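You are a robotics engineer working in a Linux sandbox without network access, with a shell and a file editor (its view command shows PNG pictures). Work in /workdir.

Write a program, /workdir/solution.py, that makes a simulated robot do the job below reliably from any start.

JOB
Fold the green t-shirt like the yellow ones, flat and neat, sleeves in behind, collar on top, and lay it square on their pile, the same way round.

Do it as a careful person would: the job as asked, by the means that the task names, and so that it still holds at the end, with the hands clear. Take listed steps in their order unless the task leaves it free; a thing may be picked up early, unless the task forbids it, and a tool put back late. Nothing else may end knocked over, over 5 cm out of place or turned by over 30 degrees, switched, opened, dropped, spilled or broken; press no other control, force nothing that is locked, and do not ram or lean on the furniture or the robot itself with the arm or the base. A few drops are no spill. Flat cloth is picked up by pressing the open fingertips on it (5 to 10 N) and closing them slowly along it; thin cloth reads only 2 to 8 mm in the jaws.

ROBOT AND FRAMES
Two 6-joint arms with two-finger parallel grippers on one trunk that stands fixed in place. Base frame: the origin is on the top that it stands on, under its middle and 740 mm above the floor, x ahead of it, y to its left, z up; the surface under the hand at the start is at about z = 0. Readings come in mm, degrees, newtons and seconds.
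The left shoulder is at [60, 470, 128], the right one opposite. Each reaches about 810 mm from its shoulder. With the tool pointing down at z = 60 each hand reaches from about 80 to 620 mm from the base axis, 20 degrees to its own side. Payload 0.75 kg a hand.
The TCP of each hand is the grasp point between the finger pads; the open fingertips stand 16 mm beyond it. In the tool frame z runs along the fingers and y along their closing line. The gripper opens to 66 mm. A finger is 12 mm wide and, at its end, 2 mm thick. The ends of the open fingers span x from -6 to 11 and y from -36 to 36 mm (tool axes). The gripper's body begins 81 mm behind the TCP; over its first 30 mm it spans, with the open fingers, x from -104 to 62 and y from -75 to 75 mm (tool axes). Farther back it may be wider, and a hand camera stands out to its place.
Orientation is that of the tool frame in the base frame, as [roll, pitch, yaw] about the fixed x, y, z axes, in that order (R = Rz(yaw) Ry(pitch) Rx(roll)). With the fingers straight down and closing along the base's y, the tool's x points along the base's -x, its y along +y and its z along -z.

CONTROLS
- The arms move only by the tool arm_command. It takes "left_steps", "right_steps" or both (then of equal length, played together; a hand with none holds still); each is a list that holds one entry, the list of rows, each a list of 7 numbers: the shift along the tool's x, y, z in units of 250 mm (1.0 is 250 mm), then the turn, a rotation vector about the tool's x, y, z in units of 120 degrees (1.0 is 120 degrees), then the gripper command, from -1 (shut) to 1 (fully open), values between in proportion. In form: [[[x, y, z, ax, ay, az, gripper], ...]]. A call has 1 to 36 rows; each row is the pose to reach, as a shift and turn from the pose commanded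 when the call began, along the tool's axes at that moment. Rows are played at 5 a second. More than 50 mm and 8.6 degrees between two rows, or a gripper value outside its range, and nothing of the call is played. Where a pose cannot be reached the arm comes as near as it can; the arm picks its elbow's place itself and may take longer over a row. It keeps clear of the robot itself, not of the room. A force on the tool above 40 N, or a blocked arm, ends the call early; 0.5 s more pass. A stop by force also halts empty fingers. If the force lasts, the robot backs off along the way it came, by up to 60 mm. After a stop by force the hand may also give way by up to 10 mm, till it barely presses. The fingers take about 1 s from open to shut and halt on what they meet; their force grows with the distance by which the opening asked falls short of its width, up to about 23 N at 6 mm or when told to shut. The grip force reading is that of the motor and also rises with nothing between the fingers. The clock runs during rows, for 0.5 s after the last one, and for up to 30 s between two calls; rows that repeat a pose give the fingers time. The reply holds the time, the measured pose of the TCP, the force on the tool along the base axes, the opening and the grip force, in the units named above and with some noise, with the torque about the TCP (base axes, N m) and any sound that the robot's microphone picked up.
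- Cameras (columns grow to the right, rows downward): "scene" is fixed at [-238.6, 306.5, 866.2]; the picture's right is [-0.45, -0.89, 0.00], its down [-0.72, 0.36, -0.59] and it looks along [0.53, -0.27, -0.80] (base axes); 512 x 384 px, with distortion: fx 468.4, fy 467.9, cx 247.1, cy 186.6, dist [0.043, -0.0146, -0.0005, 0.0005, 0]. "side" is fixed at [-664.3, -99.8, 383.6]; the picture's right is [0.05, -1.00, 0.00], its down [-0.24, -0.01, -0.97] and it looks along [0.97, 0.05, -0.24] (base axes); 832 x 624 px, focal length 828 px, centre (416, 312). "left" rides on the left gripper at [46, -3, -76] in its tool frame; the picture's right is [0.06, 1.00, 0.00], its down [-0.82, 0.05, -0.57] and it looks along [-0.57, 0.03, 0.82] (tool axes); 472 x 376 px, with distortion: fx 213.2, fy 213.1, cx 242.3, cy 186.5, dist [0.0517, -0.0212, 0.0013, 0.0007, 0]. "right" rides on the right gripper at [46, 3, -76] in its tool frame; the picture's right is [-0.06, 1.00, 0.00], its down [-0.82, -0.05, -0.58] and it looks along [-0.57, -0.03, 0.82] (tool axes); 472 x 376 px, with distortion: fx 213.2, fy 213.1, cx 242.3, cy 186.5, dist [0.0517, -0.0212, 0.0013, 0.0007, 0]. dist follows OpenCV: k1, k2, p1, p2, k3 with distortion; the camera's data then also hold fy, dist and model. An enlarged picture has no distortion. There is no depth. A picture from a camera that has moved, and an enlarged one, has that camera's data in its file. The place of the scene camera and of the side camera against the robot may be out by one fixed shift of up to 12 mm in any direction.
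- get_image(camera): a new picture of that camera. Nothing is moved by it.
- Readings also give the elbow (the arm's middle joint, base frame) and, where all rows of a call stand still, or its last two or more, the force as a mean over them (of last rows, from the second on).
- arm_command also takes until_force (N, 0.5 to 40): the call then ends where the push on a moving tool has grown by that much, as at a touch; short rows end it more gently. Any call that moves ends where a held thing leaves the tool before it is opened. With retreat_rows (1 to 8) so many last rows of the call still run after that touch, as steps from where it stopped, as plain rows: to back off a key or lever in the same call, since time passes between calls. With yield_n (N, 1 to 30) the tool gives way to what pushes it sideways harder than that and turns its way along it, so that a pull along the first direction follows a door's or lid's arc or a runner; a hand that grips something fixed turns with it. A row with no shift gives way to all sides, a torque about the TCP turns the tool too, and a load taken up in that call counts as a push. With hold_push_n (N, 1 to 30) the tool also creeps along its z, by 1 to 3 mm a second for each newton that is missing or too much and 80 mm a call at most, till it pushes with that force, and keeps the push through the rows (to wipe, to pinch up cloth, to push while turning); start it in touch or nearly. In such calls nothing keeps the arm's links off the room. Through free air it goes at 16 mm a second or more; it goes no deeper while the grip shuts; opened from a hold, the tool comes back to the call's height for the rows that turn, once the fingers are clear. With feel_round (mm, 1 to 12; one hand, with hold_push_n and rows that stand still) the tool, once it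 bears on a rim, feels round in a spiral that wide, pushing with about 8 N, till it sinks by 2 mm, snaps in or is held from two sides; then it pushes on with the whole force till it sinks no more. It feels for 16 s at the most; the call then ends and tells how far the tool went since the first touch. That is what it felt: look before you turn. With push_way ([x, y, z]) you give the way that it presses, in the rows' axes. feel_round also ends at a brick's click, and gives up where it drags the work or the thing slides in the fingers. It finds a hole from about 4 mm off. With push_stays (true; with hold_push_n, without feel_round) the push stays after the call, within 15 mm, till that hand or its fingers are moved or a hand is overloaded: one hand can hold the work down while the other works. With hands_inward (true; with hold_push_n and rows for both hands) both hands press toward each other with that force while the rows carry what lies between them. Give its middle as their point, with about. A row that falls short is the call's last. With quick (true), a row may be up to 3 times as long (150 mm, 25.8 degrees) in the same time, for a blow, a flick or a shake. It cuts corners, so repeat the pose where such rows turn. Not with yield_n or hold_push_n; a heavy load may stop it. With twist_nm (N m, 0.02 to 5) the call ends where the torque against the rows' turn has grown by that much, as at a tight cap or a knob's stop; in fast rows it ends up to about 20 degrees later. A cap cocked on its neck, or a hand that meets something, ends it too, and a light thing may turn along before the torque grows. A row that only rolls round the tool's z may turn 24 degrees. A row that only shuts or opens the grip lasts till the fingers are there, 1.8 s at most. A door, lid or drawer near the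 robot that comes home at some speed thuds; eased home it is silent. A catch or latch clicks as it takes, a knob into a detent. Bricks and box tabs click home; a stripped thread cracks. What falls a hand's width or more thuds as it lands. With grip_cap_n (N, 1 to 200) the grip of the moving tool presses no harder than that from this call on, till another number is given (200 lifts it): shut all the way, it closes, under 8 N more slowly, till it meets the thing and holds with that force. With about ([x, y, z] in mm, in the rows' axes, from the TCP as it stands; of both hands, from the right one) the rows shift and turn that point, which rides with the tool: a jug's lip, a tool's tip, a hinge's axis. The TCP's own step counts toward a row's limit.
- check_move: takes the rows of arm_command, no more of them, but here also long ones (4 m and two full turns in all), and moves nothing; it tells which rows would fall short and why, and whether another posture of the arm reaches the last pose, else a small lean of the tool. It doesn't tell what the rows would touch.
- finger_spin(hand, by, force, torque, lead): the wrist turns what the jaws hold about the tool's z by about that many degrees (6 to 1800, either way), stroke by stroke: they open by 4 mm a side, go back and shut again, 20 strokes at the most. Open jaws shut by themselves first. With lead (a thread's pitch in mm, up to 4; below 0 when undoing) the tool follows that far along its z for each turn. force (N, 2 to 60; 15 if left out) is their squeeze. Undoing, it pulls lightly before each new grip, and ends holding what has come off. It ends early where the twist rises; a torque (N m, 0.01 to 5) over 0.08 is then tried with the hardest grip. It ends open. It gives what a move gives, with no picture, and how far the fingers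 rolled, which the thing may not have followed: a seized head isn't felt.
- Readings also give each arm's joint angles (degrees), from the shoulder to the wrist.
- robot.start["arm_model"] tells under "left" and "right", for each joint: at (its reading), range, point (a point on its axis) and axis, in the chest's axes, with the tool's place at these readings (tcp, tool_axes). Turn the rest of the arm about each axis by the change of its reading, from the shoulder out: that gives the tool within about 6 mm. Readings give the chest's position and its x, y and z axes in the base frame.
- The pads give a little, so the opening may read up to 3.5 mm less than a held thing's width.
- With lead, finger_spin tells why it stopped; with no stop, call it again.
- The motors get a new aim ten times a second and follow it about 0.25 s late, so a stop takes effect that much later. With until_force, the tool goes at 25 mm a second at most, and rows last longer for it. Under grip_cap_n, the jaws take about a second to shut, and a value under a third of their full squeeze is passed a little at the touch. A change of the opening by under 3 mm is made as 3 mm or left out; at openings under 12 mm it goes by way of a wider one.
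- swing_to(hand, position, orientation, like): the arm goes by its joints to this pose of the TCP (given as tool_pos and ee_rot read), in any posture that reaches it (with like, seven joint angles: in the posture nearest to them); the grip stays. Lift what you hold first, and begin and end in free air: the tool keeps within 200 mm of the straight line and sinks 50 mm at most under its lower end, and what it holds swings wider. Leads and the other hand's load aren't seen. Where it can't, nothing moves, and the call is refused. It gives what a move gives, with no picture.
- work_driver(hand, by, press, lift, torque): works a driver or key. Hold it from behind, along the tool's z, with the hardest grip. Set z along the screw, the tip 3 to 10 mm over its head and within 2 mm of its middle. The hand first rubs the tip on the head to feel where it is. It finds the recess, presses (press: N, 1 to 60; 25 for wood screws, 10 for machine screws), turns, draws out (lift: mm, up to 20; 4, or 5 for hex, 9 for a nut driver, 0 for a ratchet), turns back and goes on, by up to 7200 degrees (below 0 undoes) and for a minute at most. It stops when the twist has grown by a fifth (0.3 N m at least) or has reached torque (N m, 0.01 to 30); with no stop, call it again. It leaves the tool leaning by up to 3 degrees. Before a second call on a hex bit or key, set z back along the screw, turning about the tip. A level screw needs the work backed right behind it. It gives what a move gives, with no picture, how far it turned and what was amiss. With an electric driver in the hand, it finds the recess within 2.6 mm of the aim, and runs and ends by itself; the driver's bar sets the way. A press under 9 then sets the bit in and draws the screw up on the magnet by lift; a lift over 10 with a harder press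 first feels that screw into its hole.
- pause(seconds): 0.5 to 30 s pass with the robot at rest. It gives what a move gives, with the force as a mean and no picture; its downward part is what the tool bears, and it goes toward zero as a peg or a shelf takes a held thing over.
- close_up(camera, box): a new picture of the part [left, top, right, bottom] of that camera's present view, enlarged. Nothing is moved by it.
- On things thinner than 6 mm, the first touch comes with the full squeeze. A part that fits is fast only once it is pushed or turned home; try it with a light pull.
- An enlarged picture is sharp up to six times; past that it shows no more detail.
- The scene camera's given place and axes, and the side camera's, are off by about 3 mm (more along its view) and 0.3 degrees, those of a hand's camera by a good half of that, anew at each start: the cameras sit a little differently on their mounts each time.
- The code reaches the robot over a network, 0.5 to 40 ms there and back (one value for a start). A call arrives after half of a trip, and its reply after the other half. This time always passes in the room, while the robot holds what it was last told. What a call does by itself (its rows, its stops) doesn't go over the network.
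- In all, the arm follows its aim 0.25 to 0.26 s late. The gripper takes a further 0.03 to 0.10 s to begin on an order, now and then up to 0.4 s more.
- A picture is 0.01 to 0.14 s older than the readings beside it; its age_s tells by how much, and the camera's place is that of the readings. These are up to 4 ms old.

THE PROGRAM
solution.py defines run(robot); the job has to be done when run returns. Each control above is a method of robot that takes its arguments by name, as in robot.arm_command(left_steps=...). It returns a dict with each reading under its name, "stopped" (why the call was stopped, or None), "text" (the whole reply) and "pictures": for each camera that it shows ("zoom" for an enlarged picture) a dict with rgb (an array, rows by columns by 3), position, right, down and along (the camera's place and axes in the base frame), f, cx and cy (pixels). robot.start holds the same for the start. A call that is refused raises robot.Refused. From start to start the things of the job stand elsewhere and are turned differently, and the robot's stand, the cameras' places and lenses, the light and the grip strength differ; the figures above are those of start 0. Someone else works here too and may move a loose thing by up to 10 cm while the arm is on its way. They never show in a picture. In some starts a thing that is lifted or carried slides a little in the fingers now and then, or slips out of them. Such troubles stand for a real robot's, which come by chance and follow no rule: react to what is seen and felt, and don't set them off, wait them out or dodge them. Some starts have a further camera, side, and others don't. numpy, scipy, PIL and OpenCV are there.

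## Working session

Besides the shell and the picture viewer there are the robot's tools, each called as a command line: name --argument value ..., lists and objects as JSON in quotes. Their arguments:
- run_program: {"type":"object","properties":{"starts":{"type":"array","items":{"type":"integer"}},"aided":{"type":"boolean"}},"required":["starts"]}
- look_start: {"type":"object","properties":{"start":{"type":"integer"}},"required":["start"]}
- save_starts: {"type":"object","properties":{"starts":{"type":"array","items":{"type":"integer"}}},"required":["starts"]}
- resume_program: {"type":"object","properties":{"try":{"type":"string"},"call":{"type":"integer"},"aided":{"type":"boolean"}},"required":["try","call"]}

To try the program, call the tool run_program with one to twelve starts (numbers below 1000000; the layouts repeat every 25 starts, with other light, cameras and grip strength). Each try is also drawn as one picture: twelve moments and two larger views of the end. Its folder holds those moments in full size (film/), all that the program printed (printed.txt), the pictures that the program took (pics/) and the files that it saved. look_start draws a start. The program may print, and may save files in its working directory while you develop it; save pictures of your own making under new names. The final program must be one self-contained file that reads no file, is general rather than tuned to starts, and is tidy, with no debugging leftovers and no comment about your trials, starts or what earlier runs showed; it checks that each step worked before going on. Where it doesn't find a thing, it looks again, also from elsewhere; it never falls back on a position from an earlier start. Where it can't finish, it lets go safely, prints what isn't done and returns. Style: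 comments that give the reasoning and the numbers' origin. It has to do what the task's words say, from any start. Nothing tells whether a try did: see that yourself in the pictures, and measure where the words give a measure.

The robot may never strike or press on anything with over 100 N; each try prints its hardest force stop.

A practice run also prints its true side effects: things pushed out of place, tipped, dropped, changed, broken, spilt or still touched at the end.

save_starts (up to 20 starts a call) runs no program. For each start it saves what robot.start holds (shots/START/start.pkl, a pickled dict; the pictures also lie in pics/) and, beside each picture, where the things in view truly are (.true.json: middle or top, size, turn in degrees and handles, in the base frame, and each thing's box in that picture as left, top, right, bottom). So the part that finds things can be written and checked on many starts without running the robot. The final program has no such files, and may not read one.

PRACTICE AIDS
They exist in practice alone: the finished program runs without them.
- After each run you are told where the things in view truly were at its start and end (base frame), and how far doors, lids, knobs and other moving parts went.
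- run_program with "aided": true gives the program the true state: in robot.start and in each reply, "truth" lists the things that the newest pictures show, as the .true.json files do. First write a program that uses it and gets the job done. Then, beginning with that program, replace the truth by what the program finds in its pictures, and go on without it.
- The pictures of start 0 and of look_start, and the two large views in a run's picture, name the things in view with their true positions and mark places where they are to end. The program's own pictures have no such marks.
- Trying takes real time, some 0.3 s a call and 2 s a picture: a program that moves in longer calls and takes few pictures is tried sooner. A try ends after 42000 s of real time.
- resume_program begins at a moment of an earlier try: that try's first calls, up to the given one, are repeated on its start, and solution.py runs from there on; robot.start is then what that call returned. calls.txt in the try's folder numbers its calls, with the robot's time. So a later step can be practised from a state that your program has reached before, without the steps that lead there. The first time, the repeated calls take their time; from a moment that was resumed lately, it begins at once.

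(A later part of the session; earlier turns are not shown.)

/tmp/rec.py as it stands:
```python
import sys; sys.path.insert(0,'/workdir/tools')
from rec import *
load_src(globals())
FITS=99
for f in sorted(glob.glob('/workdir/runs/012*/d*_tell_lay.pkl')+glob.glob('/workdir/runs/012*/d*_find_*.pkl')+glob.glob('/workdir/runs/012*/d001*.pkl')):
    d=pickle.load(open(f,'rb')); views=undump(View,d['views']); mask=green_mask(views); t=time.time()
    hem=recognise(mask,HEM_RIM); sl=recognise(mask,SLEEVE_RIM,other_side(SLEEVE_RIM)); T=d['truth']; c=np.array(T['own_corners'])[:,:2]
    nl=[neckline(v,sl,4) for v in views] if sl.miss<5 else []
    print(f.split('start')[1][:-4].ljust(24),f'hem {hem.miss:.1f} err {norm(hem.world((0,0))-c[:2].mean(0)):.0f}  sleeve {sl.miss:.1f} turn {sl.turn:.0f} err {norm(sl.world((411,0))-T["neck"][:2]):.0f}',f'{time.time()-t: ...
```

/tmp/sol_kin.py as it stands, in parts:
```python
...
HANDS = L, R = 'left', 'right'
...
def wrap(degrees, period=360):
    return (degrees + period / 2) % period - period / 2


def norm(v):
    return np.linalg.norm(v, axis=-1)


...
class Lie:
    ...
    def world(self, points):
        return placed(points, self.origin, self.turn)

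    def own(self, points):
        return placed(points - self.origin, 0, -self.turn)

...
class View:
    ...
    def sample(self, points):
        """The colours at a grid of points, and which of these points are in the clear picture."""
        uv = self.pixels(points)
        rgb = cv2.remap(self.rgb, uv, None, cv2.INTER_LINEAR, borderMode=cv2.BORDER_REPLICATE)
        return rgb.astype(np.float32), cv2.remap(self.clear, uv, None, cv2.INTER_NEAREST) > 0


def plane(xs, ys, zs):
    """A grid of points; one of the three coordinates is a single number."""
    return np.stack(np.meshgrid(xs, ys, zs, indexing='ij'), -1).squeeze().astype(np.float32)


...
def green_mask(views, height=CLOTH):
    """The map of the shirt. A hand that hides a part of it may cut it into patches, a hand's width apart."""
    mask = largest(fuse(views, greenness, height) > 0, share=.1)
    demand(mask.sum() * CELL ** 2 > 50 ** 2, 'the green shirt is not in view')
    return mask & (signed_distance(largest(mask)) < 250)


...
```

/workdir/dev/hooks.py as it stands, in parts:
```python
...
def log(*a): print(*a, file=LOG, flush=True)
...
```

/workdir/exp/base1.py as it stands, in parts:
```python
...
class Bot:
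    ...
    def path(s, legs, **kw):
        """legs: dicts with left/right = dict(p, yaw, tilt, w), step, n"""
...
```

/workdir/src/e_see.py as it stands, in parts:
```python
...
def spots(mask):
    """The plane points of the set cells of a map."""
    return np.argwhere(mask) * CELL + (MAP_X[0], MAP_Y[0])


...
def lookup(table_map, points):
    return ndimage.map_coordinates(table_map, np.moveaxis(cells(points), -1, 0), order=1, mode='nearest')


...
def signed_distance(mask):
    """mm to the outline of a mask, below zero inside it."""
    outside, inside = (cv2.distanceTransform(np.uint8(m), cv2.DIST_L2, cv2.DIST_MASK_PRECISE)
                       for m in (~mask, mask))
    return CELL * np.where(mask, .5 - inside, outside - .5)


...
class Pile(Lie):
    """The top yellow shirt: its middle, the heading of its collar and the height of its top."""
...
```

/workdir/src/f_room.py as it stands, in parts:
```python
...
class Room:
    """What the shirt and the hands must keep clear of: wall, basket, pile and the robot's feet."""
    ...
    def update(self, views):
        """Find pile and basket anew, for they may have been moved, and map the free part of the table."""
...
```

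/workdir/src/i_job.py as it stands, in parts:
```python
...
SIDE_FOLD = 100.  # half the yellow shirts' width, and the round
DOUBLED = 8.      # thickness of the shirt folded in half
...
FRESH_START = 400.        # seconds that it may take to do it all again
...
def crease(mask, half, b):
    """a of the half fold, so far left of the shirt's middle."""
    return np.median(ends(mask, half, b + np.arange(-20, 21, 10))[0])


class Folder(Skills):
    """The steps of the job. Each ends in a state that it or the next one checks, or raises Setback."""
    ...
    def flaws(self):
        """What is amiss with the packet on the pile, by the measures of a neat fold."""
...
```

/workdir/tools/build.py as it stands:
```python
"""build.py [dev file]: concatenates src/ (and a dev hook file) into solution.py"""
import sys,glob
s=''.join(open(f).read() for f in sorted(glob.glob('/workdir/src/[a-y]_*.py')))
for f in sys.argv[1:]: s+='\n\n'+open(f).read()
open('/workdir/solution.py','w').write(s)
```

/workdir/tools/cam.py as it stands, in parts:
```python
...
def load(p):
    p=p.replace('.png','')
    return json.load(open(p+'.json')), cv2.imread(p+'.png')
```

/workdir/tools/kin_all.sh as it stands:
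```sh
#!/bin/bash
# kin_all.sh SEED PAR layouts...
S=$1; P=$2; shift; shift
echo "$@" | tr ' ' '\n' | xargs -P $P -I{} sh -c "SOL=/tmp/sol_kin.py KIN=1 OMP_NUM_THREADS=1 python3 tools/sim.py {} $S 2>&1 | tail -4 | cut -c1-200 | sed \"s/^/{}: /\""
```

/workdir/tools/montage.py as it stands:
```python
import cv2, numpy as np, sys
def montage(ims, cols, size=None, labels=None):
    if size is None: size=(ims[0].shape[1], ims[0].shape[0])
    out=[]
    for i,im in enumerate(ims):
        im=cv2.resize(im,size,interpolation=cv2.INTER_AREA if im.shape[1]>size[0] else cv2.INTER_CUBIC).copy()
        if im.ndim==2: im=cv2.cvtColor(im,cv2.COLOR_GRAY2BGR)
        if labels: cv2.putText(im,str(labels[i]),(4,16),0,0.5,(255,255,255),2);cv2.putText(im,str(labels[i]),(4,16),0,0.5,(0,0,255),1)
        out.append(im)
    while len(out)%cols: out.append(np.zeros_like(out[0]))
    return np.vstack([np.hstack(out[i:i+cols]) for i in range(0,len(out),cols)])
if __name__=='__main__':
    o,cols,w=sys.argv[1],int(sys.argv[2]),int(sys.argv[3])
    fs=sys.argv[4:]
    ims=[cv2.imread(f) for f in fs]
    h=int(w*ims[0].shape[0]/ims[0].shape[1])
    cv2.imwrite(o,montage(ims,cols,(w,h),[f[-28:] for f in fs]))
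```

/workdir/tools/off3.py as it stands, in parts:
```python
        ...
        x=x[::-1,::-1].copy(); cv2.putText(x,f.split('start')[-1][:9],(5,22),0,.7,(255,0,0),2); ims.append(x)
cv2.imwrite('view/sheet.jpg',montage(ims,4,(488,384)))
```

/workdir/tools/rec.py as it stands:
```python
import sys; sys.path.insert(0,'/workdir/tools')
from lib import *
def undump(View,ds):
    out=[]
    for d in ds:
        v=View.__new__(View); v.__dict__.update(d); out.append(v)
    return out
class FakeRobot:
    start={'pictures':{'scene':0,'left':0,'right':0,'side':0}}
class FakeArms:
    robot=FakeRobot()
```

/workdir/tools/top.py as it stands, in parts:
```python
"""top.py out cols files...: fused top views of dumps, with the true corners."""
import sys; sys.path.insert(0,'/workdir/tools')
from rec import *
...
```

```bash
cd /workdir; cat > tools/off5.py <<'EOF'
"""flaws on dumps"""
import sys; sys.path.insert(0,'/workdir/tools')
from top import *
np.set_printoptions(precision=0,suppress=True,linewidth=200)
ims=[]
for pat in sys.argv[1:]:
  for f in sorted(glob.glob(pat)):
    d=pickle.load(open(f,'rb')); vs=undump(View,d['views']); tp=d['pile']
    F=Folder.__new__(Folder); F.room=Room.__new__(Room); p=F.room.pile=Pile.__new__(Pile); p.origin,p.turn,p.top=np.array(tp['centre'][:2]),wrap(tp['yaw']+90),36.
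    if 'est' in d: vars(p).update(d['est'])
    F.look_at_pile=lambda:vs; L_={}
    def tr(fr,ev,arg):
        if fr.f_code.co_name=='flaws':
            if ev=='return': L_.update(fr.f_locals)
            return tr
    sys.settrace(tr); out=F.flaws(); sys.settrace(None)
    print(f.split('runs/')[-1],'top',d['truth']['top_z'],out); 
    for k in ('left','right','near','tips'): print('   ',k,L_[k])
    a,b=L_['a'],L_['b']; print('    a',a.min().round(),a.max().round(),'b',b.min().round(),b.max().round(),'collar',round(L_['collar'].miss,1),round(wrap(L_['collar'].turn-p.turn)),'yellow',signed_distance(L_['mask'])[L_['yellow']].max() if L_['yellow'].any() else None)
    ax=np.arange(168,-168,-.7); g=plane(ax,ax,60); g[...,:2]=p.world(g[...,:2]); m=lookup(np.float32(L_['mask']),g[...,:2])>.5
    v=min((v for v in vs if v.camera in HANDS),key=lambda v:norm(v.pos[:2]-p.origin)); im=np.uint8(np.clip(v.sample(g)[0][...,::-1]*1.3,0,255)).copy(); im[m&~ndimage.binary_erosion(m)]=(255,0,0)
    cv2.rectangle(im,(int((168-94.5)/.7),int((168-114.5)/.7)),(int((168+94.5)/.7),int((168+114.5)/.7)),(0,0,255),1); cv2.putText(im,f.split('runs/')[-1][:17],(5,22),0,.7,(255,255,255),2); ims.append(im)
cv2.imwrite('view/sheet.jpg',montage(ims,4,(480,480)))
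EOF
OMP_NUM_THREADS=1 python3 tools/off5.py 'runs/01[789]_*/d*inspect.pkl' 'runs/020_*/d*inspect.pkl' 'runs/016_*/d*inspect.pkl'; cat /tmp/kin0.txt | grep -v robot
```

```text
017_start609/d014_inspect.pkl top 93.0 ['its edges are off those of the pile', 'its size is not that of the yellow ones', 'something sticks out']
    left [107. 102.  97.  93.  92.  92.  90.  91.  89.  90.  88.  89.  89.  88.  88.  89.]
    right [-63. -60. -57. -56. -58. -67. -73. -79. -83. -87. -89. -91. -92. -94. -93. -90.]
    near [-177. -183. -182. -179. -175. -171. -166. -162. -158. -154. -150. -145. -141. -136.]
    tips [122.   3.]
    a -183.0 127.0 b -93.0 113.0 collar 1.6 10 yellow 27.254387
018_start609/d009_inspect.pkl top 102.0 []
    left [109. 108. 108. 107. 107. 105. 103. 104. 103. 103. 101. 101. 100. 100.  99.  99.]
    right [-84. -88. -89. -89. -90. -92. -94. -93. -95. -94. -94. -93. -92. -92. -91. -90.]
    near [-110. -110. -116. -119. -120. -118. -121. -122. -120. -121. -119. -120. -121. -119.]
    tips [111.  13.]
    a -122.0 110.0 b -95.0 109.0 collar 1.2 1 yellow None
019_start609/d012_inspect.pkl top 78.0 []
    left [91. 92. 93. 93. 92. 92. 93. 94. 92. 93. 93. 91. 92. 93. 94. 94.]
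    right [ -96. -103. -104. -106. -107. -107. -107. -106. -105. -104. -104. -103. -102. -102. -101. -100.]
    near [-115. -118. -121. -122. -120. -121. -121. -120. -120. -119. -119. -120. -121. -121.]
    tips [108.  -6.]
    a -121.0 106.0 b -107.0 94.0 collar 1.2 0 yellow None
020_start609/d012_inspect.pkl top 90.0 []
    left [91. 92. 93. 93. 94. 92. 93. 94. 94. 93. 93. 91. 92. 93. 94. 94.]
    right [ -91.  -92.  -94.  -98. -100. -102. -102. -103. -103. -102. -103. -103. -102. -102. -101. -100.]
    near [-112. -110. -116. -124. -128. -126. -126. -125. -123. -123. -122. -120. -121. -121.]
    tips [106.  -7.]
    a -127.0 106.0 b -103.0 95.0 collar 1.3 1 yellow None
016_start601/d056_inspect.pkl top 85.0 ['its edges are off those of the pile', 'its size is not that of the yellow ones', 'something sticks out', 'its collar does not show in the middle']
    left [299. 299. 299. 299. 299. 299. 299. 299. 299. 299. 299. 299. 299. 299. 299. 299.]
    right [-300. -300. -300. -300. -300. -300. -300. -300. -300. -300. -300. -300. -300. -300. -300. -300.]
    near [-300. -300. -300. -300. -300. -300. -300. -300. -300. -300. -300. -300. -300.  196.]
    tips [133. 113.]
    a 123.0 372.0 b 59.0 286.0 collar 5.0 -149 yellow 301.75577
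016_start609/d038_inspect.pkl top 88.0 ['its collar does not show in the middle']
    left [ 86.  84.  88.  91.  92.  95.  98. 101. 104. 108. 108. 109. 112. 111. 111. 112.]
    right [ -86.  -85.  -85.  -86.  -88.  -87.  -89.  -88.  -90.  -92.  -94.  -98. -100.  -99. -101. -100.]
    near [-105. -105. -106. -107. -107. -106. -106. -107. -108. -106. -107. -107. -107. -105.]
    tips [115.  43.]
    a -107.0 117.0 b -102.0 113.0 collar 4.6 8 yellow None
016_start615/d050_inspect.pkl top 95.0 ['its edges are off those of the pile', 'its size is not that of the yellow ones', 'something sticks out', 'its collar does not show in the middle']
    left [299. 120. 128. 146. 169. 177. 177. 177. 175. 173. 168. 161. 153. 148. 147. 119.]
    right [-300.   70.   45.    8.  -38.  -80.  -97.  -97.  -96.  -94.  -94.  -93.  -93.  -93.  -93.  -90.]
    near [-43. -45. -48. -49. -51. -51. -54. -54. -62. -65. -67. -67. -73. -78.]
    tips [105.  12.]
    a -88.0 115.0 b -96.0 177.0 collar 2.2 10 yellow 58.17432
10: The shirt lies folded on the pile.
18: The shirt lies folded on the pile.
2: The shirt lies folded on the pile.
```

View /workdir/view/sheet.jpg

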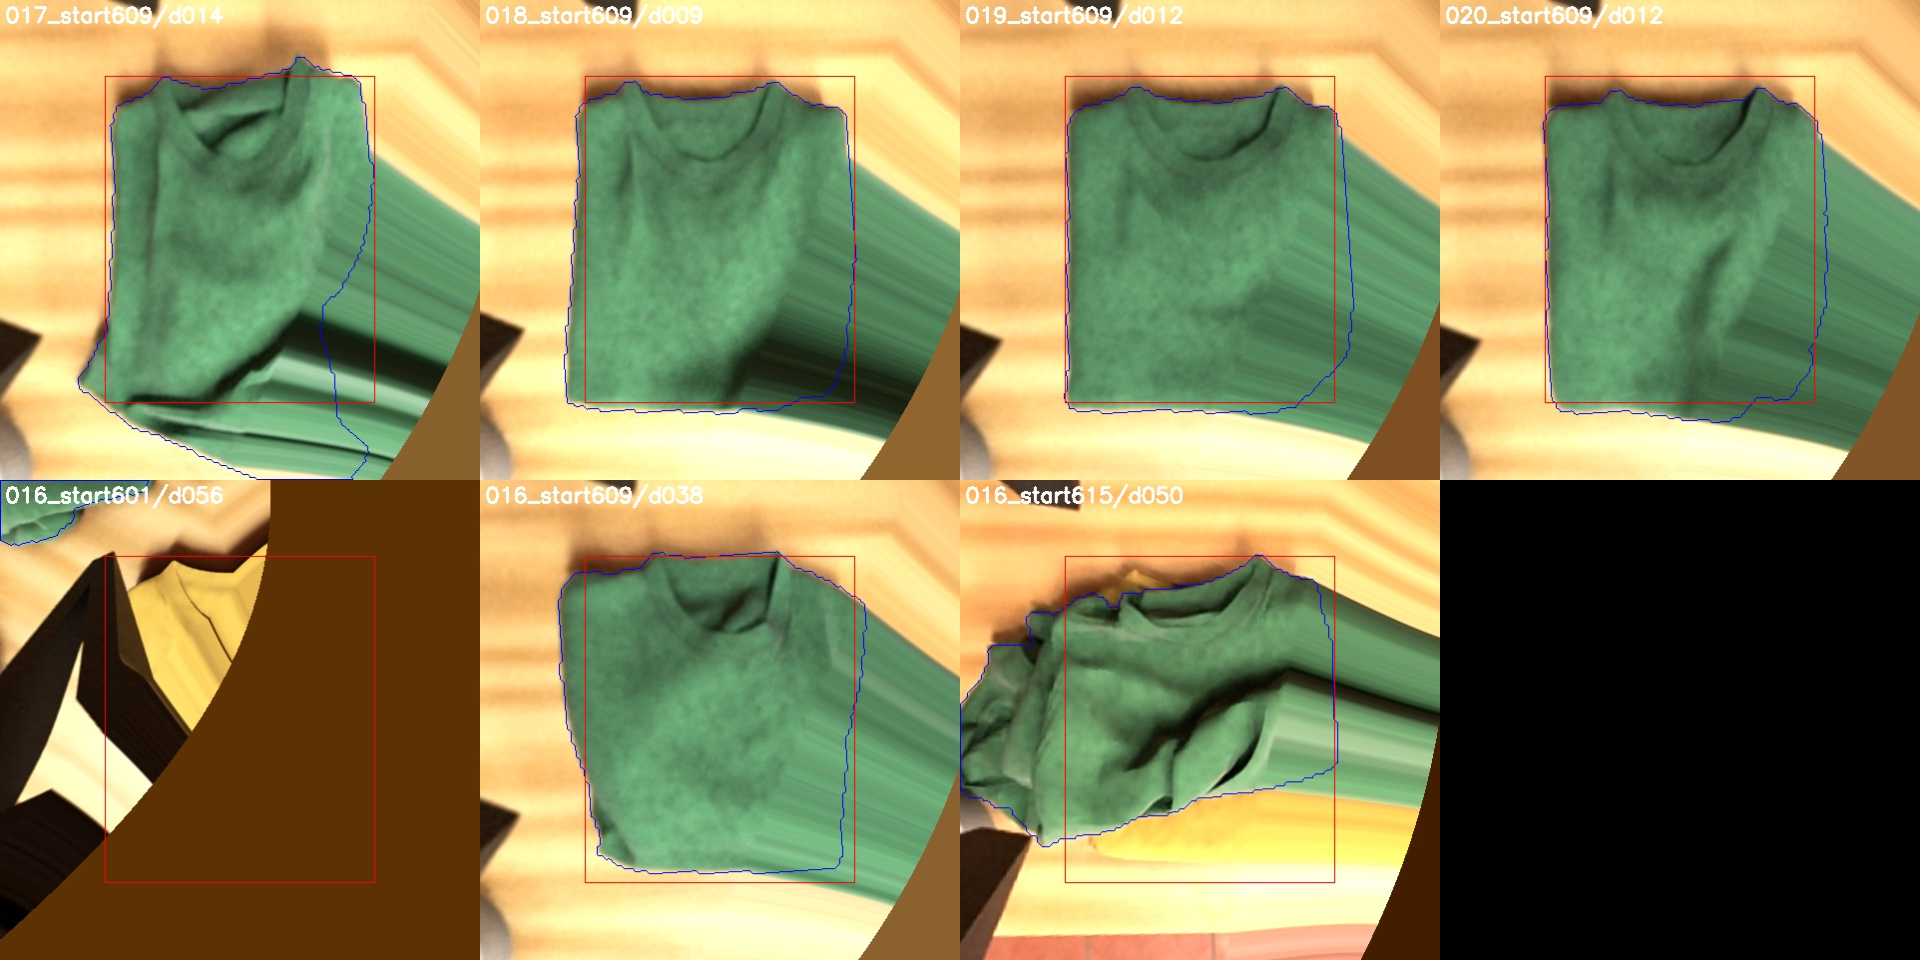

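```bash
cd /workdir; cat /tmp/kin0.txt; ps aux | grep sim.py | head -3; for s in 10 18 2 4; do echo == $s; grep -E 'SETBACK|< lay |< trail|> nip|> carry|> pat' /tmp/sim/0_start$s/log.txt | cut -c1-150; done
```

```text
10: The shirt lies folded on the pile.
10: 10 0 robot s 165 real 68 extent on pile [-114.  -93.] [113.  93.] neck [101.  20.] hems [[74.0, 32.0], [74.0, -32.0]]
18: The shirt lies folded on the pile.
18: 18 0 robot s 164 real 61 extent on pile [-114.  -93.] [113.  93.] neck [101.  20.] hems [[74.0, 32.0], [74.0, -32.0]]
2: The shirt lies folded on the pile.
2: 2 0 robot s 171 real 66 extent on pile [-114.  -93.] [113.  93.] neck [101.  20.] hems [[74.0, 32.0], [74.0, -32.0]]
agent    16201  0.0  0.0   3660  2416 ?        S    07:41   0:00 xargs -P 1 -I{} sh -c SOL=/tmp/sol_kin.py KIN=1 OMP_NUM_THREADS=1 python3 tools/sim.py {} 0 2>&1 | tail -4 | cut -c1-200 | sed "s/^/{}: /"
agent    16239  0.0  0.1   5260  4188 ?        S    07:44   0:00 sh -c SOL=/tmp/sol_kin.py KIN=1 OMP_NUM_THREADS=1 python3 tools/sim.py 4 0 2>&1 | tail -4 | cut -c1-200 | sed "s/^/4: /"
== 10
        > nip ({left:P([ 55. 113.   0.],y-118,l[ -9. -18.])},5.0) t=27 real=30
        < trail Lie([218.  88.],150.0,m0.0)
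          > nip ({right:P([199.  95.   0.],y151,l[-0.  0.])},5.0) t=47 real=34
        > carry ({left:[-92. 249. 385.],right:[ 155. -179.  385.]}) t=51 real=36
      < lay Lie([382. 238.],30.0,m0.0)
        > nip ({left:P([249. 438.   0.],y66,l[ 8. 18.]),right:P([193. -16.   0.],y73,l[0. 0.])},5.0) t=72 real=45
        > carry ({left:[260. 466. 385.],right:[ 13.  39. 385.]}) t=77 real=46
      < lay Lie([488.  50.],-30.0,m0.0)
      > nip ({left:P([463. 228.   0.],y-120,l[-0. -0.]),right:P([321. -17.   0.],y60,l[0. 0.])},5.0) t=98 real=53
      > carry ({left:[584. 168. 280.],right:[ 636. -131.  280.]}) t=102 real=55
    < lay Lie([150. -62.],10.0,m0.0)
        > nip ({left:P([490. 101.   0.],y10,l[-10.  -2.]),right:P([338.  75.   0.],y10,l[10.  2.])},7.5) t=133 real=65
    > carry ({left:[247. -28. 444.],right:[ 82. -54. 444.]}) t=137 real=65
    > pat (right,[ 124. -222.   47.],9.0) t=154 real=67
== 18
        > nip ({left:P([110. 177.   0.],y-130,l[-0. -0.])},5.0) t=28 real=24
        < trail Lie([262. -10.],90.0,m0.0)
          > nip ({right:P([260.  10.   0.],y94,l[-0.  0.])},5.0) t=46 real=28
        > carry ({left:[214. 318. 385.],right:[ 128. -168.  385.]}) t=50 real=30
      < lay Lie([570.   5.],-10.0,m0.0)
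        > nip ({left:P([595. 243.   0.],y36,l[8. 6.]),right:P([263. -67.   0.],y30,l[0. 0.])},5.0) t=70 real=35
        > carry ({left:[213. 341. 385.],right:[  85. -136.  385.]}) t=74 real=38
      < lay Lie([540.  -2.],-15.0,m0.0)
      > nip ({left:P([470. 164.   0.],y-105,l[-0. -0.]),right:P([ 398. -112.    0.],y75,l[0. 0.])},5.0) t=96 real=47
      > carry ({left:[477. 248. 280.],right:[581. -39. 280.]}) t=101 real=48
    < lay Lie([ 90. -55.],20.0,m0.0)
        > nip ({left:P([399. 165.   0.],y20,l[-9. -3.]),right:P([253. 112.   0.],y20,l[9. 3.])},7.5) t=132 real=58
    > carry ({left:[ 282. -166.  442.],right:[ 116. -149.  442.]}) t=137 real=58
      SETBACK the left hand cannot reach [ 261. -376.  237.]
      SETBACK the left hand cannot reach [ 261. -370.  242.]
      SETBACK the left hand cannot reach [ 262. -365.  248.]
      SETBACK the left hand cannot reach [ 263. -359.  253.]
      SETBACK the left hand cannot reach [ 263. -353.  258.]
      SETBACK the left hand cannot reach [ 264. -347.  263.]
      SETBACK the left hand cannot reach [ 265. -341.  269.]
      SETBACK the left hand cannot reach [ 265. -335.  274.]
      SETBACK the left hand cannot reach [ 266. -329.  279.]
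      SETBACK the left hand cannot reach [ 266. -323.  285.]
      SETBACK the left hand cannot reach [ 267. -317.  290.]
      SETBACK the left hand cannot reach [ 268. -311.  295.]
      SETBACK the left hand cannot reach [ 268. -305.  300.]
    > pat (right,[ 114. -322.   45.],-5.9) t=153 real=60
== 2
        > nip ({left:P([104.  -0.   0.],y-126,l[-12. -16.])},5.0) t=28 real=26
        < trail Lie([345.  12.],150.0,m0.0)
          > nip ({right:P([327.  20.   0.],y-28,l[ 0. -0.])},5.0) t=47 real=29
        > carry ({left:[251. 308. 385.],right:[  83. -156.  385.]}) t=51 real=31
      < lay Lie([548. -62.],-20.0,m0.0)
        > nip ({left:P([614. 168.   0.],y27,l[36. 18.]),right:P([234. -80.   0.],y20,l[0. 0.])},5.0) t=74 real=38
        > carry ({left:[255. 332. 385.],right:[  46. -115.  385.]}) t=79 real=41
      < lay Lie([518. -62.],-25.0,m0.0)
      > nip ({left:P([478. 113.   0.],y-115,l[-0. -0.]),right:P([ 357. -144.    0.],y65,l[0. 0.])},5.0) t=102 real=50
      > carry ({left:[494. 183. 280.],right:[622. -93. 280.]}) t=107 real=52
    < lay Lie([ 135. -152.],25.0,m0.0)
        > nip ({left:P([423.  95.   0.],y25,l[0. 0.]),right:P([282.  28.   0.],y25,l[18.  9.])},7.5) t=139 real=62
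    > carry ({left:[ 267. -150.  442.],right:[ 101. -124.  442.]}) t=143 real=62
      SETBACK the left hand cannot reach [ 234. -360.  237.]
      SETBACK the left hand cannot reach [ 235. -354.  242.]
      SETBACK the left hand cannot reach [ 236. -348.  248.]
      SETBACK the left hand cannot reach [ 237. -342.  253.]
      SETBACK the left hand cannot reach [ 238. -336.  258.]
      SETBACK the left hand cannot reach [ 238. -330.  263.]
      SETBACK the left hand cannot reach [ 239. -324.  269.]
      SETBACK the left hand cannot reach [ 240. -318.  274.]
    > pat (right,[  89. -297.   45.],-9.0) t=159 real=64
== 4
        > nip ({left:P([ 68. 114.   0.],y-150,l[-9. -5.])},5.0) t=28 real=24
        < trail Lie([322.   5.],135.0,m0.0)
          > nip ({right:P([306.  18.   0.],y139,l[-0.  0.])},5.0) t=47 real=28
        > carry ({left:[150. 192. 385.],right:[ 150. -302.  385.]}) t=52 real=30
      < lay Lie([555. -55.],0.0,m0.0)
        > nip ({left:P([539. 184.   0.],y48,l[7. 7.]),right:P([ 264. -180.    0.],y39,l[0. 0.])},5.0) t=73 real=37
        > carry ({left:[150. 192. 385.],right:[ 150. -302.  385.]}) t=78 real=39
      < lay Lie([555. -55.],0.0,m0.0)
```

```bash
cd /workdir; cat > dev/b21.py <<'EOF'
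# ---- batch variant: log the checks, but go on where they are only marginal; stop after the first packet
CAP = 7600; FRESH_START = 5000
_front, _check = Folder.shows_front, Folder.check_half
def _true_front(self, half):
    seen = _front(self, half); t = DEV['truth']
    if not t: return seen
    true = half.own(np.array(t['own_corners'][3][:2]))[1] > 0; log('FRONT seen', seen, 'true', true); return true
def _lax_check(self, half):
    try: _check(self, half)
    except Setback as e:
        mask = green_mask(self.views, DOUBLED); c = [crease(mask, half, s * SIDE_FOLD) for s in (-1, 1)]; log('LAX', e, c, half.own(spots(mask))[:, 0].max())
        if abs(c[0] - c[1]) > 32 or not all(170 < a < 222 for a in c): raise
Folder.shows_front, Folder.check_half = _true_front, _lax_check
EOF
sleep 150; cat /tmp/kin0.txt | grep -v robot; pkill -f kin_all.sh; pkill xargs; pkill -f tools/sim.py; python3 tools/build.py dev/hooks.py dev/b21.py; KIN=1 timeout 200 python3 tools/sim.py 7 1 | tail -3
```

```text
10: The shirt lies folded on the pile.
18: The shirt lies folded on the pile.
2: The shirt lies folded on the pile.
4: The shirt lies folded on the pile.
20: The shirt lies folded on the pile.
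13: The shirt lies folded on the pile.
The shirt lies folded on the pile.
7 1 robot s 183 real 62 extent on pile [-114.  -93.] [113.  93.] neck [101.  20.] hems [[74.0, 32.0], [74.0, -32.0]]
```

run_program --starts '[700,702,703,704,707,709,710,711,713,716,718,720]' --aided true

```text
start 700: the program ran to its end; ended at 241 s after 186 calls; force stops 0; side effects: none; picture: runs/021_start700/film.png
truly, at the start (base frame, mm): green t-shirt middle [41.0, 243.0, 22.0], its own corners (two of the hem, then the upper outer ends) [[71.0, 196.0, 3.0], [35.0, 246.0, 2.0], [98.0, 284.0, 1.0], [-67.0, 184.0, 2.0]], the middle of its top edge [0.0, 284.0, 2.0], 22% lying open; shallow washing basket middle [400.0, 520.0, 35.0], turned -90.0 degrees; folded yellow t-shirt middle [108.0, -197.0, 31.0], turned -91.0 degrees; folded yellow t-shirt middle [106.0, -195.0, 10.0], turned -94.0 degrees
truly, at the end (base frame, mm): green t-shirt middle [94.0, -198.0, 53.0], its own corners (two of the hem, then the upper outer ends) [[172.0, -162.0, 52.0], [166.0, -214.0, 46.0], [131.0, -176.0, 43.0], [115.0, -228.0, 57.0]], the middle of its top edge [220.0, -183.0, 43.0], 31% lying open; shallow washing basket middle [400.0, 520.0, 35.0], turned -90.0 degrees; folded yellow t-shirt middle [111.0, -194.0, 31.0], turned -89.0 degrees; folded yellow t-shirt middle [109.0, -192.0, 10.0], turned -92.0 degrees
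Not done: the shirt lies folded on the pile, but its edges are off those of the pile.

start 702: the program ran to its end; ended at 348 s after 436 calls; force stops 0; side effects: school tee is still touched; picture: runs/021_start702/film.png
truly, at the start (base frame, mm): green t-shirt middle [202.0, 30.0, 22.0], its own corners (two of the hem, then the upper outer ends) [[226.0, -20.0, 3.0], [196.0, 34.0, 2.0], [264.0, 63.0, 1.0], [88.0, -16.0, 2.0]], the middle of its top edge [167.0, 75.0, 2.0], 22% lying open; shallow washing basket middle [500.0, 370.0, 35.0], turned -90.0 degrees; folded yellow t-shirt middle [184.0, -238.0, 31.0], turned -99.0 degrees; folded yellow t-shirt middle [182.0, -240.0, 10.0], turned -102.0 degrees
truly, at the end (base frame, mm): green t-shirt middle [167.0, -298.0, 63.0], its own corners (two of the hem, then the upper outer ends) [[235.0, -274.0, 77.0], [229.0, -296.0, 49.0], [210.0, -240.0, 48.0], [185.0, -326.0, 51.0]], the middle of its top edge [275.0, -303.0, 50.0], 21% lying open; folded yellow t-shirt middle [184.0, -238.0, 31.0], turned -99.0 degrees; folded yellow t-shirt middle [182.0, -240.0, 10.0], turned -102.0 degrees
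Setback: a hand fell short of its aim
Setback: a hand fell short of its aim
Setback: a hand fell short of its aim
Setback: a hand fell short of its aim
Setback: a hand fell short of its aim
Setback: a hand fell short of its aim
Setback: a hand fell short of its aim
Setback: a hand fell short of its aim
Setback: a hand fell short of its aim
Setback: a hand fell short of its aim
Setback: a hand fell short of its aim
Setback: a hand fell short of its aim
Setback: a hand fell short of its aim
Setback: a hand fell short of its aim
Setback: a hand fell short of its aim
Setback: a hand fell short of its aim
Setback: a hand fell short of its aim
Setback: a hand fell short of its aim
Setback: a hand fell short of its aim
Setback: a hand fell short of its aim

start 703: the program ran to its end; ended at 268 s after 252 calls; force stops 0; side effects: none; picture: runs/021_start703/film.png
truly, at the start (base frame, mm): green t-shirt middle [2.0, 219.0, 22.0], its own corners (two of the hem, then the upper outer ends) [[33.0, 173.0, 3.0], [-5.0, 222.0, 2.0], [58.0, 262.0, 1.0], [-105.0, 157.0, 2.0]], the middle of its top edge [-40.0, 259.0, 2.0], 22% lying open; shallow washing basket middle [400.0, 520.0, 35.0], turned -90.0 degrees; folded yellow t-shirt middle [60.0, -239.0, 31.0], turned -103.0 degrees
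truly, at the end (base frame, mm): green t-shirt middle [49.0, -241.0, 53.0], its own corners (two of the hem, then the upper outer ends) [[121.0, -228.0, 51.0], [111.0, -290.0, 48.0], [93.0, -246.0, 43.0], [62.0, -279.0, 54.0]], the middle of its top edge [176.0, -249.0, 43.0], 33% lying open; folded yellow t-shirt middle [63.0, -237.0, 31.0], turned -102.0 degrees; folded yellow t-shirt middle [61.0, -237.0, 10.0], turned -105.0 degrees
Setback: a hand fell short of its aim
Setback: a hand fell short of its aim
Setback: a hand fell short of its aim
Setback: a hand fell short of its aim
Setback: a hand fell short of its aim
Setback: a hand fell short of its aim
Setback: a hand fell short of its aim
Setback: a hand fell short of its aim
Setback: a hand fell short of its aim
Setback: a hand fell short of its aim
Setback: a hand fell short of its aim
Setback: a hand fell short of its aim
Setback: a hand fell short of its aim
Setback: a hand fell short of its aim
Setback: a hand fell short of its aim
Setback: a hand fell short of its aim
Setback: a hand fell short of its aim
Setback: a hand fell short of its aim
Setback: a hand fell short of its aim
Setback: a hand fell short of its aim
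Not done: the shirt is not folded.

start 704: the program ran to its end; ended at 232 s after 181 calls; force stops 0; side effects: none; picture: runs/021_start704/film.png
truly, at the start (base frame, mm): green t-shirt middle [171.0, 125.0, 22.0], its own corners (two of the hem, then the upper outer ends) [[184.0, 71.0, 3.0], [166.0, 130.0, 2.0], [238.0, 145.0, 1.0], [50.0, 104.0, 2.0]], the middle of its top edge [146.0, 176.0, 2.0], 22% lying open; shallow washing basket middle [450.0, 420.0, 35.0], turned -90.0 degrees
truly, at the end (base frame, mm): green t-shirt middle [40.0, -208.0, 54.0], its own corners (two of the hem, then the upper outer ends) [[89.0, -163.0, 52.0], [130.0, -215.0, 46.0], [74.0, -158.0, 43.0], [70.0, -231.0, 56.0]], the middle of its top edge [162.0, -164.0, 43.0], 31% lying open; shallow washing basket middle [450.0, 420.0, 35.0], turned -90.0 degrees
Not done: the shirt lies folded on the pile, but its edges are off those of the pile.

start 707: the program ran to its end; ended at 504 s after 454 calls; force stops 0; side effects: none; picture: runs/021_start707/film.png
truly, at the start (base frame, mm): green t-shirt middle [94.0, 193.0, 22.0], its own corners (two of the hem, then the upper outer ends) [[110.0, 140.0, 3.0], [89.0, 198.0, 2.0], [160.0, 217.0, 1.0], [-26.0, 166.0, 2.0]], the middle of its top edge [66.0, 244.0, 2.0], 22% lying open; shallow washing basket middle [450.0, 520.0, 35.0], turned -90.0 degrees; folded yellow t-shirt middle [105.0, -251.0, 31.0], turned -107.0 degrees; folded yellow t-shirt middle [103.0, -247.0, 10.0], turned -110.0 degrees
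truly, at the end (base frame, mm): green t-shirt middle [104.0, -279.0, 61.0], its own corners (two of the hem, then the upper outer ends) [[198.0, -264.0, 43.0], [145.0, -316.0, 46.0], [134.0, -245.0, 43.0], [120.0, -298.0, 50.0]], the middle of its top edge [197.0, -283.0, 43.0], 24% lying open; folded yellow t-shirt middle [105.0, -251.0, 31.0], turned -107.0 degrees; folded yellow t-shirt middle [103.0, -247.0, 10.0], turned -110.0 degrees; shallow washing basket middle [450.0, 520.0, 35.0], turned -90.0 degrees
Setback: a hand fell short of its aim
Setback: a hand fell short of its aim
Setback: a hand fell short of its aim
Setback: a hand fell short of its aim
Setback: a hand fell short of its aim
Setback: a hand fell short of its aim
Setback: a corner of the shirt is not where it should be
Setback: a corner of the shirt is not where it should be
Setback: a corner of the shirt is not where it should be
Setback: a corner of the shirt is not where it should be
Setback: a corner of the shirt is not where it should be
Setback: a corner of the shirt is not where it should be
Setback: a corner of the shirt is not where it should be
Setback: a corner of the shirt is not where it should be

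start 709: the program ran to its end; ended at 365 s after 356 calls; force stops 0; side effects: none; picture: runs/021_start709/film.png
truly, at the start (base frame, mm): green t-shirt middle [164.0, 206.0, 22.0], its own corners (two of the hem, then the upper outer ends) [[165.0, 150.0, 3.0], [160.0, 212.0, 2.0], [234.0, 211.0, 1.0], [41.0, 211.0, 2.0]], the middle of its top edge [150.0, 262.0, 2.0], 22% lying open; shallow washing basket middle [450.0, 520.0, 35.0], turned -90.0 degrees; folded yellow t-shirt middle [166.0, -239.0, 31.0], turned -94.0 degrees; folded yellow t-shirt middle [164.0, -239.0, 10.0], turned -97.0 degrees
truly, at the end (base frame, mm): green t-shirt middle [166.0, -233.0, 54.0], its own corners (two of the hem, then the upper outer ends) [[241.0, -214.0, 43.0], [252.0, -274.0, 44.0], [211.0, -210.0, 47.0], [180.0, -262.0, 51.0]], the middle of its top edge [284.0, -227.0, 43.0], 31% lying open; folded yellow t-shirt middle [174.0, -228.0, 31.0], turned -90.0 degrees; folded yellow t-shirt middle [172.0, -226.0, 10.0], turned -93.0 degrees
Setback: a corner of the shirt is not where it should be
Setback: a hand fell short of its aim
Setback: a hand fell short of its aim
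Setback: a hand fell short of its aim
Setback: a hand fell short of its aim
Setback: a hand fell short of its aim
Setback: a hand fell short of its aim
Setback: a hand fell short of its aim
Setback: a hand fell short of its aim
Setback: a hand fell short of its aim
Setback: a hand fell short of its aim
Setback: a hand fell short of its aim
Setback: a hand fell short of its aim
Setback: a hand fell short of its aim
Setback: a hand fell short of its aim
Setback: a hand fell short of its aim
Setback: a hand fell short of its aim
Setback: a hand fell short of its aim
Setback: a hand fell short of its aim
Setback: a hand fell short of its aim
Setback: a hand fell short of its aim
Not done: the shirt is not folded.

start 710: the program ran to its end; ended at 251 s after 247 calls; force stops 0; side effects: none; picture: runs/021_start710/film.png
truly, at the start (base frame, mm): green t-shirt middle [134.0, 182.0, 22.0], its own corners (two of the hem, then the upper outer ends) [[175.0, 145.0, 3.0], [127.0, 183.0, 2.0], [177.0, 237.0, 1.0], [47.0, 95.0, 2.0]], the middle of its top edge [83.0, 209.0, 2.0], 21% lying open; shallow washing basket middle [500.0, 470.0, 35.0], turned -90.0 degrees; folded yellow t-shirt middle [197.0, -137.0, 31.0], turned -81.0 degrees; folded yellow t-shirt middle [197.0, -128.0, 10.0], turned -84.0 degrees
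truly, at the end (base frame, mm): green t-shirt middle [191.0, -137.0, 54.0], its own corners (two of the hem, then the upper outer ends) [[265.0, -87.0, 53.0], [274.0, -161.0, 46.0], [235.0, -116.0, 42.0], [215.0, -168.0, 56.0]], the middle of its top edge [309.0, -118.0, 43.0], 30% lying open; folded yellow t-shirt middle [199.0, -130.0, 31.0], turned -80.0 degrees; folded yellow t-shirt middle [198.0, -121.0, 10.0], turned -82.0 degrees
Setback: a hand fell short of its aim
Setback: a hand fell short of its aim
Setback: a hand fell short of its aim
Setback: a hand fell short of its aim
Setback: a hand fell short of its aim
Setback: a hand fell short of its aim
Setback: a hand fell short of its aim
Setback: a hand fell short of its aim
Setback: a hand fell short of its aim
Setback: a hand fell short of its aim
Setback: a hand fell short of its aim
Setback: a hand fell short of its aim
Setback: a hand fell short of its aim
Setback: a hand fell short of its aim
Setback: a hand fell short of its aim
Setback: a hand fell short of its aim
Setback: a hand fell short of its aim
Setback: a hand fell short of its aim
Setback: a hand fell short of its aim
Setback: a hand fell short of its aim
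Not done: the shirt is not folded.

start 711: the program ran to its end; ended at 1007 s after 954 calls; force stops 0; side effects: none; picture: runs/021_start711/film.png
truly, at the start (base frame, mm): green t-shirt middle [219.0, 147.0, 22.0], its own corners (two of the hem, then the upper outer ends) [[229.0, 93.0, 3.0], [215.0, 153.0, 2.0], [287.0, 164.0, 1.0], [97.0, 133.0, 2.0]], the middle of its top edge [197.0, 200.0, 2.0], 22% lying open; shallow washing basket middle [500.0, 420.0, 35.0], turned -90.0 degrees; folded yellow t-shirt middle [153.0, -191.0, 31.0], turned -72.0 degrees; folded yellow t-shirt middle [152.0, -184.0, 10.0], turned -75.0 degrees
truly, at the end (base frame, mm): green t-shirt middle [134.0, -198.0, 54.0], its own corners (two of the hem, then the upper outer ends) [[182.0, -154.0, 50.0], [203.0, -194.0, 44.0], [152.0, -161.0, 43.0], [174.0, -213.0, 57.0]], the middle of its top edge [257.0, -161.0, 43.0], 30% lying open; shallow washing basket middle [500.0, 420.0, 35.0], turned -90.0 degrees; folded yellow t-shirt middle [154.0, -189.0, 31.0], turned -71.0 degrees; folded yellow t-shirt middle [152.0, -183.0, 10.0], turned -74.0 degrees
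t is not where it should be
Setback: a corner of the shirt is not where it should be
Setback: a corner of the shirt is not where it should be
Setback: a corner of the shirt is not where it should be
Setback: a corner of the shirt is not where it should be
Setback: a corner of the shirt is not where it should be
Setback: a corner of the shirt is not where it should be
Setback: a corner of the shirt is not where it should be
Setback: a corner of the shirt is not where it should be
Setback: a corner of the shirt is not where it should be
Setback: a corner of the shirt is not where it should be
Setback: a corner of the shirt is not where it should be
Setback: a corner of the shirt is not where it should be
Setback: a corner of the shirt is not where it should be
Setback: a corner of the shirt is not where it should be
Setback: a corner of the shirt is not where it should be
Setback: a corner of the shirt is not where it should be
Setback: a corner of the shirt is not where it should be
Setback: a corner of the shirt is not where it should be
Setback: a corner of the shirt is not where it should be
Setback: a corner of the shirt is not where it should be
Setback: a corner of the shirt is not where it should be
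Setback: a corner of the shirt is not where it should be
Setback: a corner of the shirt is not where it should be
Setback: a corner of the shirt is not where it should be
Setback: a corner of the shirt is not where it should be
Setback: a corner of the shirt is not where it should be
Setback: a corner of the shirt is not where it should be
Setback: a corner of the shirt is not where it should be
Setback: a corner of the shirt is not where it should be
Setback: a corner of the shirt is not where it should be
Setback: a corner of the shirt is not where it should be
Setback: a corner of the shirt is not where it should be
Setback: a corner of the shirt is not where it should be
Setback: a corner of the shirt is not where it should be
Setback: a corner of the shirt is not where it should be
Setback: a corner of the shirt is not where it should be
Setback: a corner of the shirt is not where it should be
Setback: a corner of the shirt is not where it should be
Setback: a corner of the shirt is not where it should be
Setback: a corner of the shirt is not where it should be
Setback: a corner of the shirt is not where it should be
Setback: a corner of the shirt is not where it should be
Setback: the shirt could not be spread out
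Not done: the shirt is not folded.

start 713: the program ran to its end; ended at 1012 s after 836 calls; force stops 0; side effects: none; picture: runs/021_start713/film.png
truly, at the start (base frame, mm): green t-shirt middle [221.0, 47.0, 22.0], its own corners (two of the hem, then the upper outer ends) [[238.0, -6.0, 3.0], [216.0, 52.0, 2.0], [287.0, 71.0, 1.0], [102.0, 19.0, 2.0]], the middle of its top edge [193.0, 97.0, 2.0], 22% lying open; folded yellow t-shirt middle [196.0, -228.0, 31.0], turned -75.0 degrees; folded yellow t-shirt middle [195.0, -219.0, 10.0], turned -77.0 degrees; shallow washing basket middle [500.0, 370.0, 35.0], turned -90.0 degrees
truly, at the end (base frame, mm): green t-shirt middle [170.0, -244.0, 55.0], its own corners (two of the hem, then the upper outer ends) [[243.0, -171.0, 47.0], [217.0, -241.0, 54.0], [205.0, -238.0, 47.0], [208.0, -262.0, 55.0]], the middle of its top edge [288.0, -214.0, 43.0], 32% lying open; shallow washing basket middle [500.0, 370.0, 35.0], turned -90.0 degrees; folded yellow t-shirt middle [185.0, -237.0, 31.0], turned -76.0 degrees; folded yellow t-shirt middle [192.0, -221.0, 10.0], turned -78.0 degrees
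Setback: a hand fell short of its aim
Setback: a hand fell short of its aim
Setback: a hand fell short of its aim
Setback: a hand fell short of its aim
Setback: a hand fell short of its aim
Setback: a hand fell short of its aim
Setback: a hand fell short of its aim
Setback: a corner of the shirt is not where it should be
Setback: a corner of the shirt is not where it should be
Setback: a corner of the shirt is not where it should be
Setback: a corner of the shirt is not where it should be
Setback: a corner of the shirt is not where it should be
Setback: a corner of the shirt is not where it should be
Setback: a corner of the shirt is not where it should be
Setback: a corner of the shirt is not where it should be
Setback: a corner of the shirt is not where it should be
Setback: a corner of the shirt is not where it should be
Setback: a hand finds no free way
Setback: a corner of the shirt is not where it should be
Setback: a corner of the shirt is not where it should be
Setback: a corner of the shirt is not where it should be
Setback: a corner of the shirt is not where it should be
Setback: a corner of the shirt is not where it should be
Setback: a hand finds no free way
Setback: a corner of the shirt is not where it should be
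Setback: a corner of the shirt is not where it should be
Setback: a corner of the shirt is not where it should be
Setback: a corner of the shirt is not where it should be
Setback: a corner of the shirt is not where it should be
Setback: a corner of the shirt is not where it should be
Setback: a corner of the shirt is not where it should be
Setback: a corner of the shirt is not where it should be
Setback: a corner of the shirt is not where it should be
Setback: a corner of the shirt is not where it should be
Setback: a corner of the shirt is not where it should be
Setback: a corner of the shirt is not where it should be
Setback: a corner of the shirt is not where it should be
Setback: a corner of the shirt is not where it should be
Setback: a corner of the shirt is not where it should be
Setback: a corner of the shirt is not where it should be
Setback: a corner of the shirt is not where it should be
Setback: a corner of the shirt is not where it should be
Setback: a corner of the shirt is not where it should be
Setback: a corner of the shirt is not where it should be
Setback: the shirt could not be spread out
Not done: the shirt is not folded.

start 716: the program ran to its end; ended at 451 s after 372 calls; force stops 0; side effects: none; picture: runs/021_start716/film.png
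truly, at the start (base frame, mm): green t-shirt middle [200.0, 3.0, 22.0], its own corners (two of the hem, then the upper outer ends) [[218.0, -50.0, 3.0], [195.0, 7.0, 2.0], [266.0, 28.0, 1.0], [81.0, -28.0, 2.0]], the middle of its top edge [171.0, 52.0, 2.0], 22% lying open; shallow washing basket middle [500.0, 370.0, 35.0], turned -90.0 degrees; folded yellow t-shirt middle [134.0, -237.0, 31.0], turned -109.0 degrees; folded yellow t-shirt middle [132.0, -231.0, 10.0], turned -111.0 degrees
truly, at the end (base frame, mm): green t-shirt middle [438.0, -37.0, 6.0], its own corners (two of the hem, then the upper outer ends) [[615.0, 175.0, 3.0], [372.0, 13.0, 20.0], [439.0, -315.0, 17.0], [294.0, 141.0, 3.0]], the middle of its top edge [295.0, -123.0, 9.0], 66% lying open; shallow washing basket middle [500.0, 370.0, 35.0], turned -90.0 degrees; folded yellow t-shirt middle [134.0, -237.0, 31.0], turned -109.0 degrees; folded yellow t-shirt middle [132.0, -231.0, 10.0], turned -111.0 degrees
Setback: a hand fell short of its aim
Setback: a hand fell short of its aim
Setback: a corner of the shirt is not where it should be

start 718: the program ran to its end; ended at 231 s after 180 calls; force stops 0; side effects: none; picture: runs/021_start718/film.png
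truly, at the start (base frame, mm): green t-shirt middle [205.0, 216.0, 22.0], its own corners (two of the hem, then the upper outer ends) [[233.0, 168.0, 3.0], [199.0, 219.0, 2.0], [263.0, 255.0, 1.0], [95.0, 161.0, 2.0]], the middle of its top edge [165.0, 258.0, 2.0], 22% lying open; folded yellow t-shirt middle [206.0, -258.0, 31.0], turned -96.0 degrees; folded yellow t-shirt middle [204.0, -260.0, 10.0], turned -99.0 degrees; shallow washing basket middle [500.0, 470.0, 35.0], turned -90.0 degrees
truly, at the end (base frame, mm): green t-shirt middle [191.0, -261.0, 55.0], its own corners (two of the hem, then the upper outer ends) [[277.0, -216.0, 43.0], [257.0, -297.0, 51.0], [240.0, -238.0, 43.0], [229.0, -291.0, 55.0]], the middle of its top edge [307.0, -270.0, 43.0], 30% lying open; folded yellow t-shirt middle [209.0, -255.0, 31.0], turned -95.0 degrees; folded yellow t-shirt middle [206.0, -257.0, 10.0], turned -98.0 degrees; shallow washing basket middle [500.0, 470.0, 35.0], turned -90.0 degrees
The shirt lies folded on the pile.

start 720: the program ran to its end; ended at 1005 s after 863 calls; force stops 1, the hardest at 48 N; side effects: none; picture: runs/021_start720/film.png
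truly, at the start (base frame, mm): green t-shirt middle [178.0, 128.0, 22.0], its own corners (two of the hem, then the upper outer ends) [[208.0, 81.0, 3.0], [172.0, 131.0, 2.0], [235.0, 169.0, 1.0], [70.0, 69.0, 2.0]], the middle of its top edge [137.0, 169.0, 2.0], 22% lying open; shallow washing basket middle [450.0, 420.0, 35.0], turned -90.0 degrees; folded yellow t-shirt middle [150.0, -204.0, 31.0], turned -62.0 degrees; folded yellow t-shirt middle [146.0, -205.0, 10.0], turned -64.0 degrees
truly, at the end (base frame, mm): green t-shirt middle [128.0, -224.0, 53.0], its own corners (two of the hem, then the upper outer ends) [[154.0, -163.0, 47.0], [189.0, -205.0, 43.0], [121.0, -207.0, 43.0], [196.0, -204.0, 46.0]], the middle of its top edge [231.0, -150.0, 43.0], 31% lying open; shallow washing basket middle [450.0, 420.0, 35.0], turned -90.0 degrees; folded yellow t-shirt middle [154.0, -203.0, 31.0], turned -51.0 degrees; folded yellow t-shirt middle [148.0, -206.0, 10.0], turned -62.0 degrees
t is not where it should be
Setback: a corner of the shirt is not where it should be
Setback: a corner of the shirt is not where it should be
Setback: a corner of the shirt is not where it should be
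Setback: a corner of the shirt is not where it should be
Setback: a corner of the shirt is not where it should be
Setback: a corner of the shirt is not where it should be
Setback: a corner of the shirt is not where it should be
Setback: a corner of the shirt is not where it should be
Setback: a corner of the shirt is not where it should be
Setback: a corner of the shirt is not where it should be
Setback: a corner of the shirt is not where it should be
Setback: a corner of the shirt is not where it should be
Setback: a corner of the shirt is not where it should be
Setback: a corner of the shirt is not where it should be
Setback: a corner of the shirt is not where it should be
Setback: a corner of the shirt is not where it should be
Setback: a corner of the shirt is not where it should be
Setback: a corner of the shirt is not where it should be
Setback: a corner of the shirt is not where it should be
Setback: a corner of the shirt is not where it should be
Setback: a corner of the shirt is not where it should be
Setback: a corner of the shirt is not where it should be
Setback: a corner of the shirt is not where it should be
Setback: a corner of the shirt is not where it should be
Setback: a corner of the shirt is not where it should be
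Setback: a corner of the shirt is not where it should be
Setback: a corner of the shirt is not where it should be
Setback: a corner of the shirt is not where it should be
Setback: a corner of the shirt is not where it should be
Setback: a corner of the shirt is not where it should be
Setback: a corner of the shirt is not where it should be
Setback: a corner of the shirt is not where it should be
Setback: a corner of the shirt is not where it should be
Setback: a corner of the shirt is not where it should be
Setback: a corner of the shirt is not where it should be
Setback: a corner of the shirt is not where it should be
Setback: a corner of the shirt is not where it should be
Setback: a corner of the shirt is not where it should be
Setback: a corner of the shirt is not where it should be
Setback: a corner of the shirt is not where it should be
Setback: a corner of the shirt is not where it should be
Setback: a corner of the shirt is not where it should be
Setback: the shirt could not be spread out
Not done: the shirt is not folded.
```

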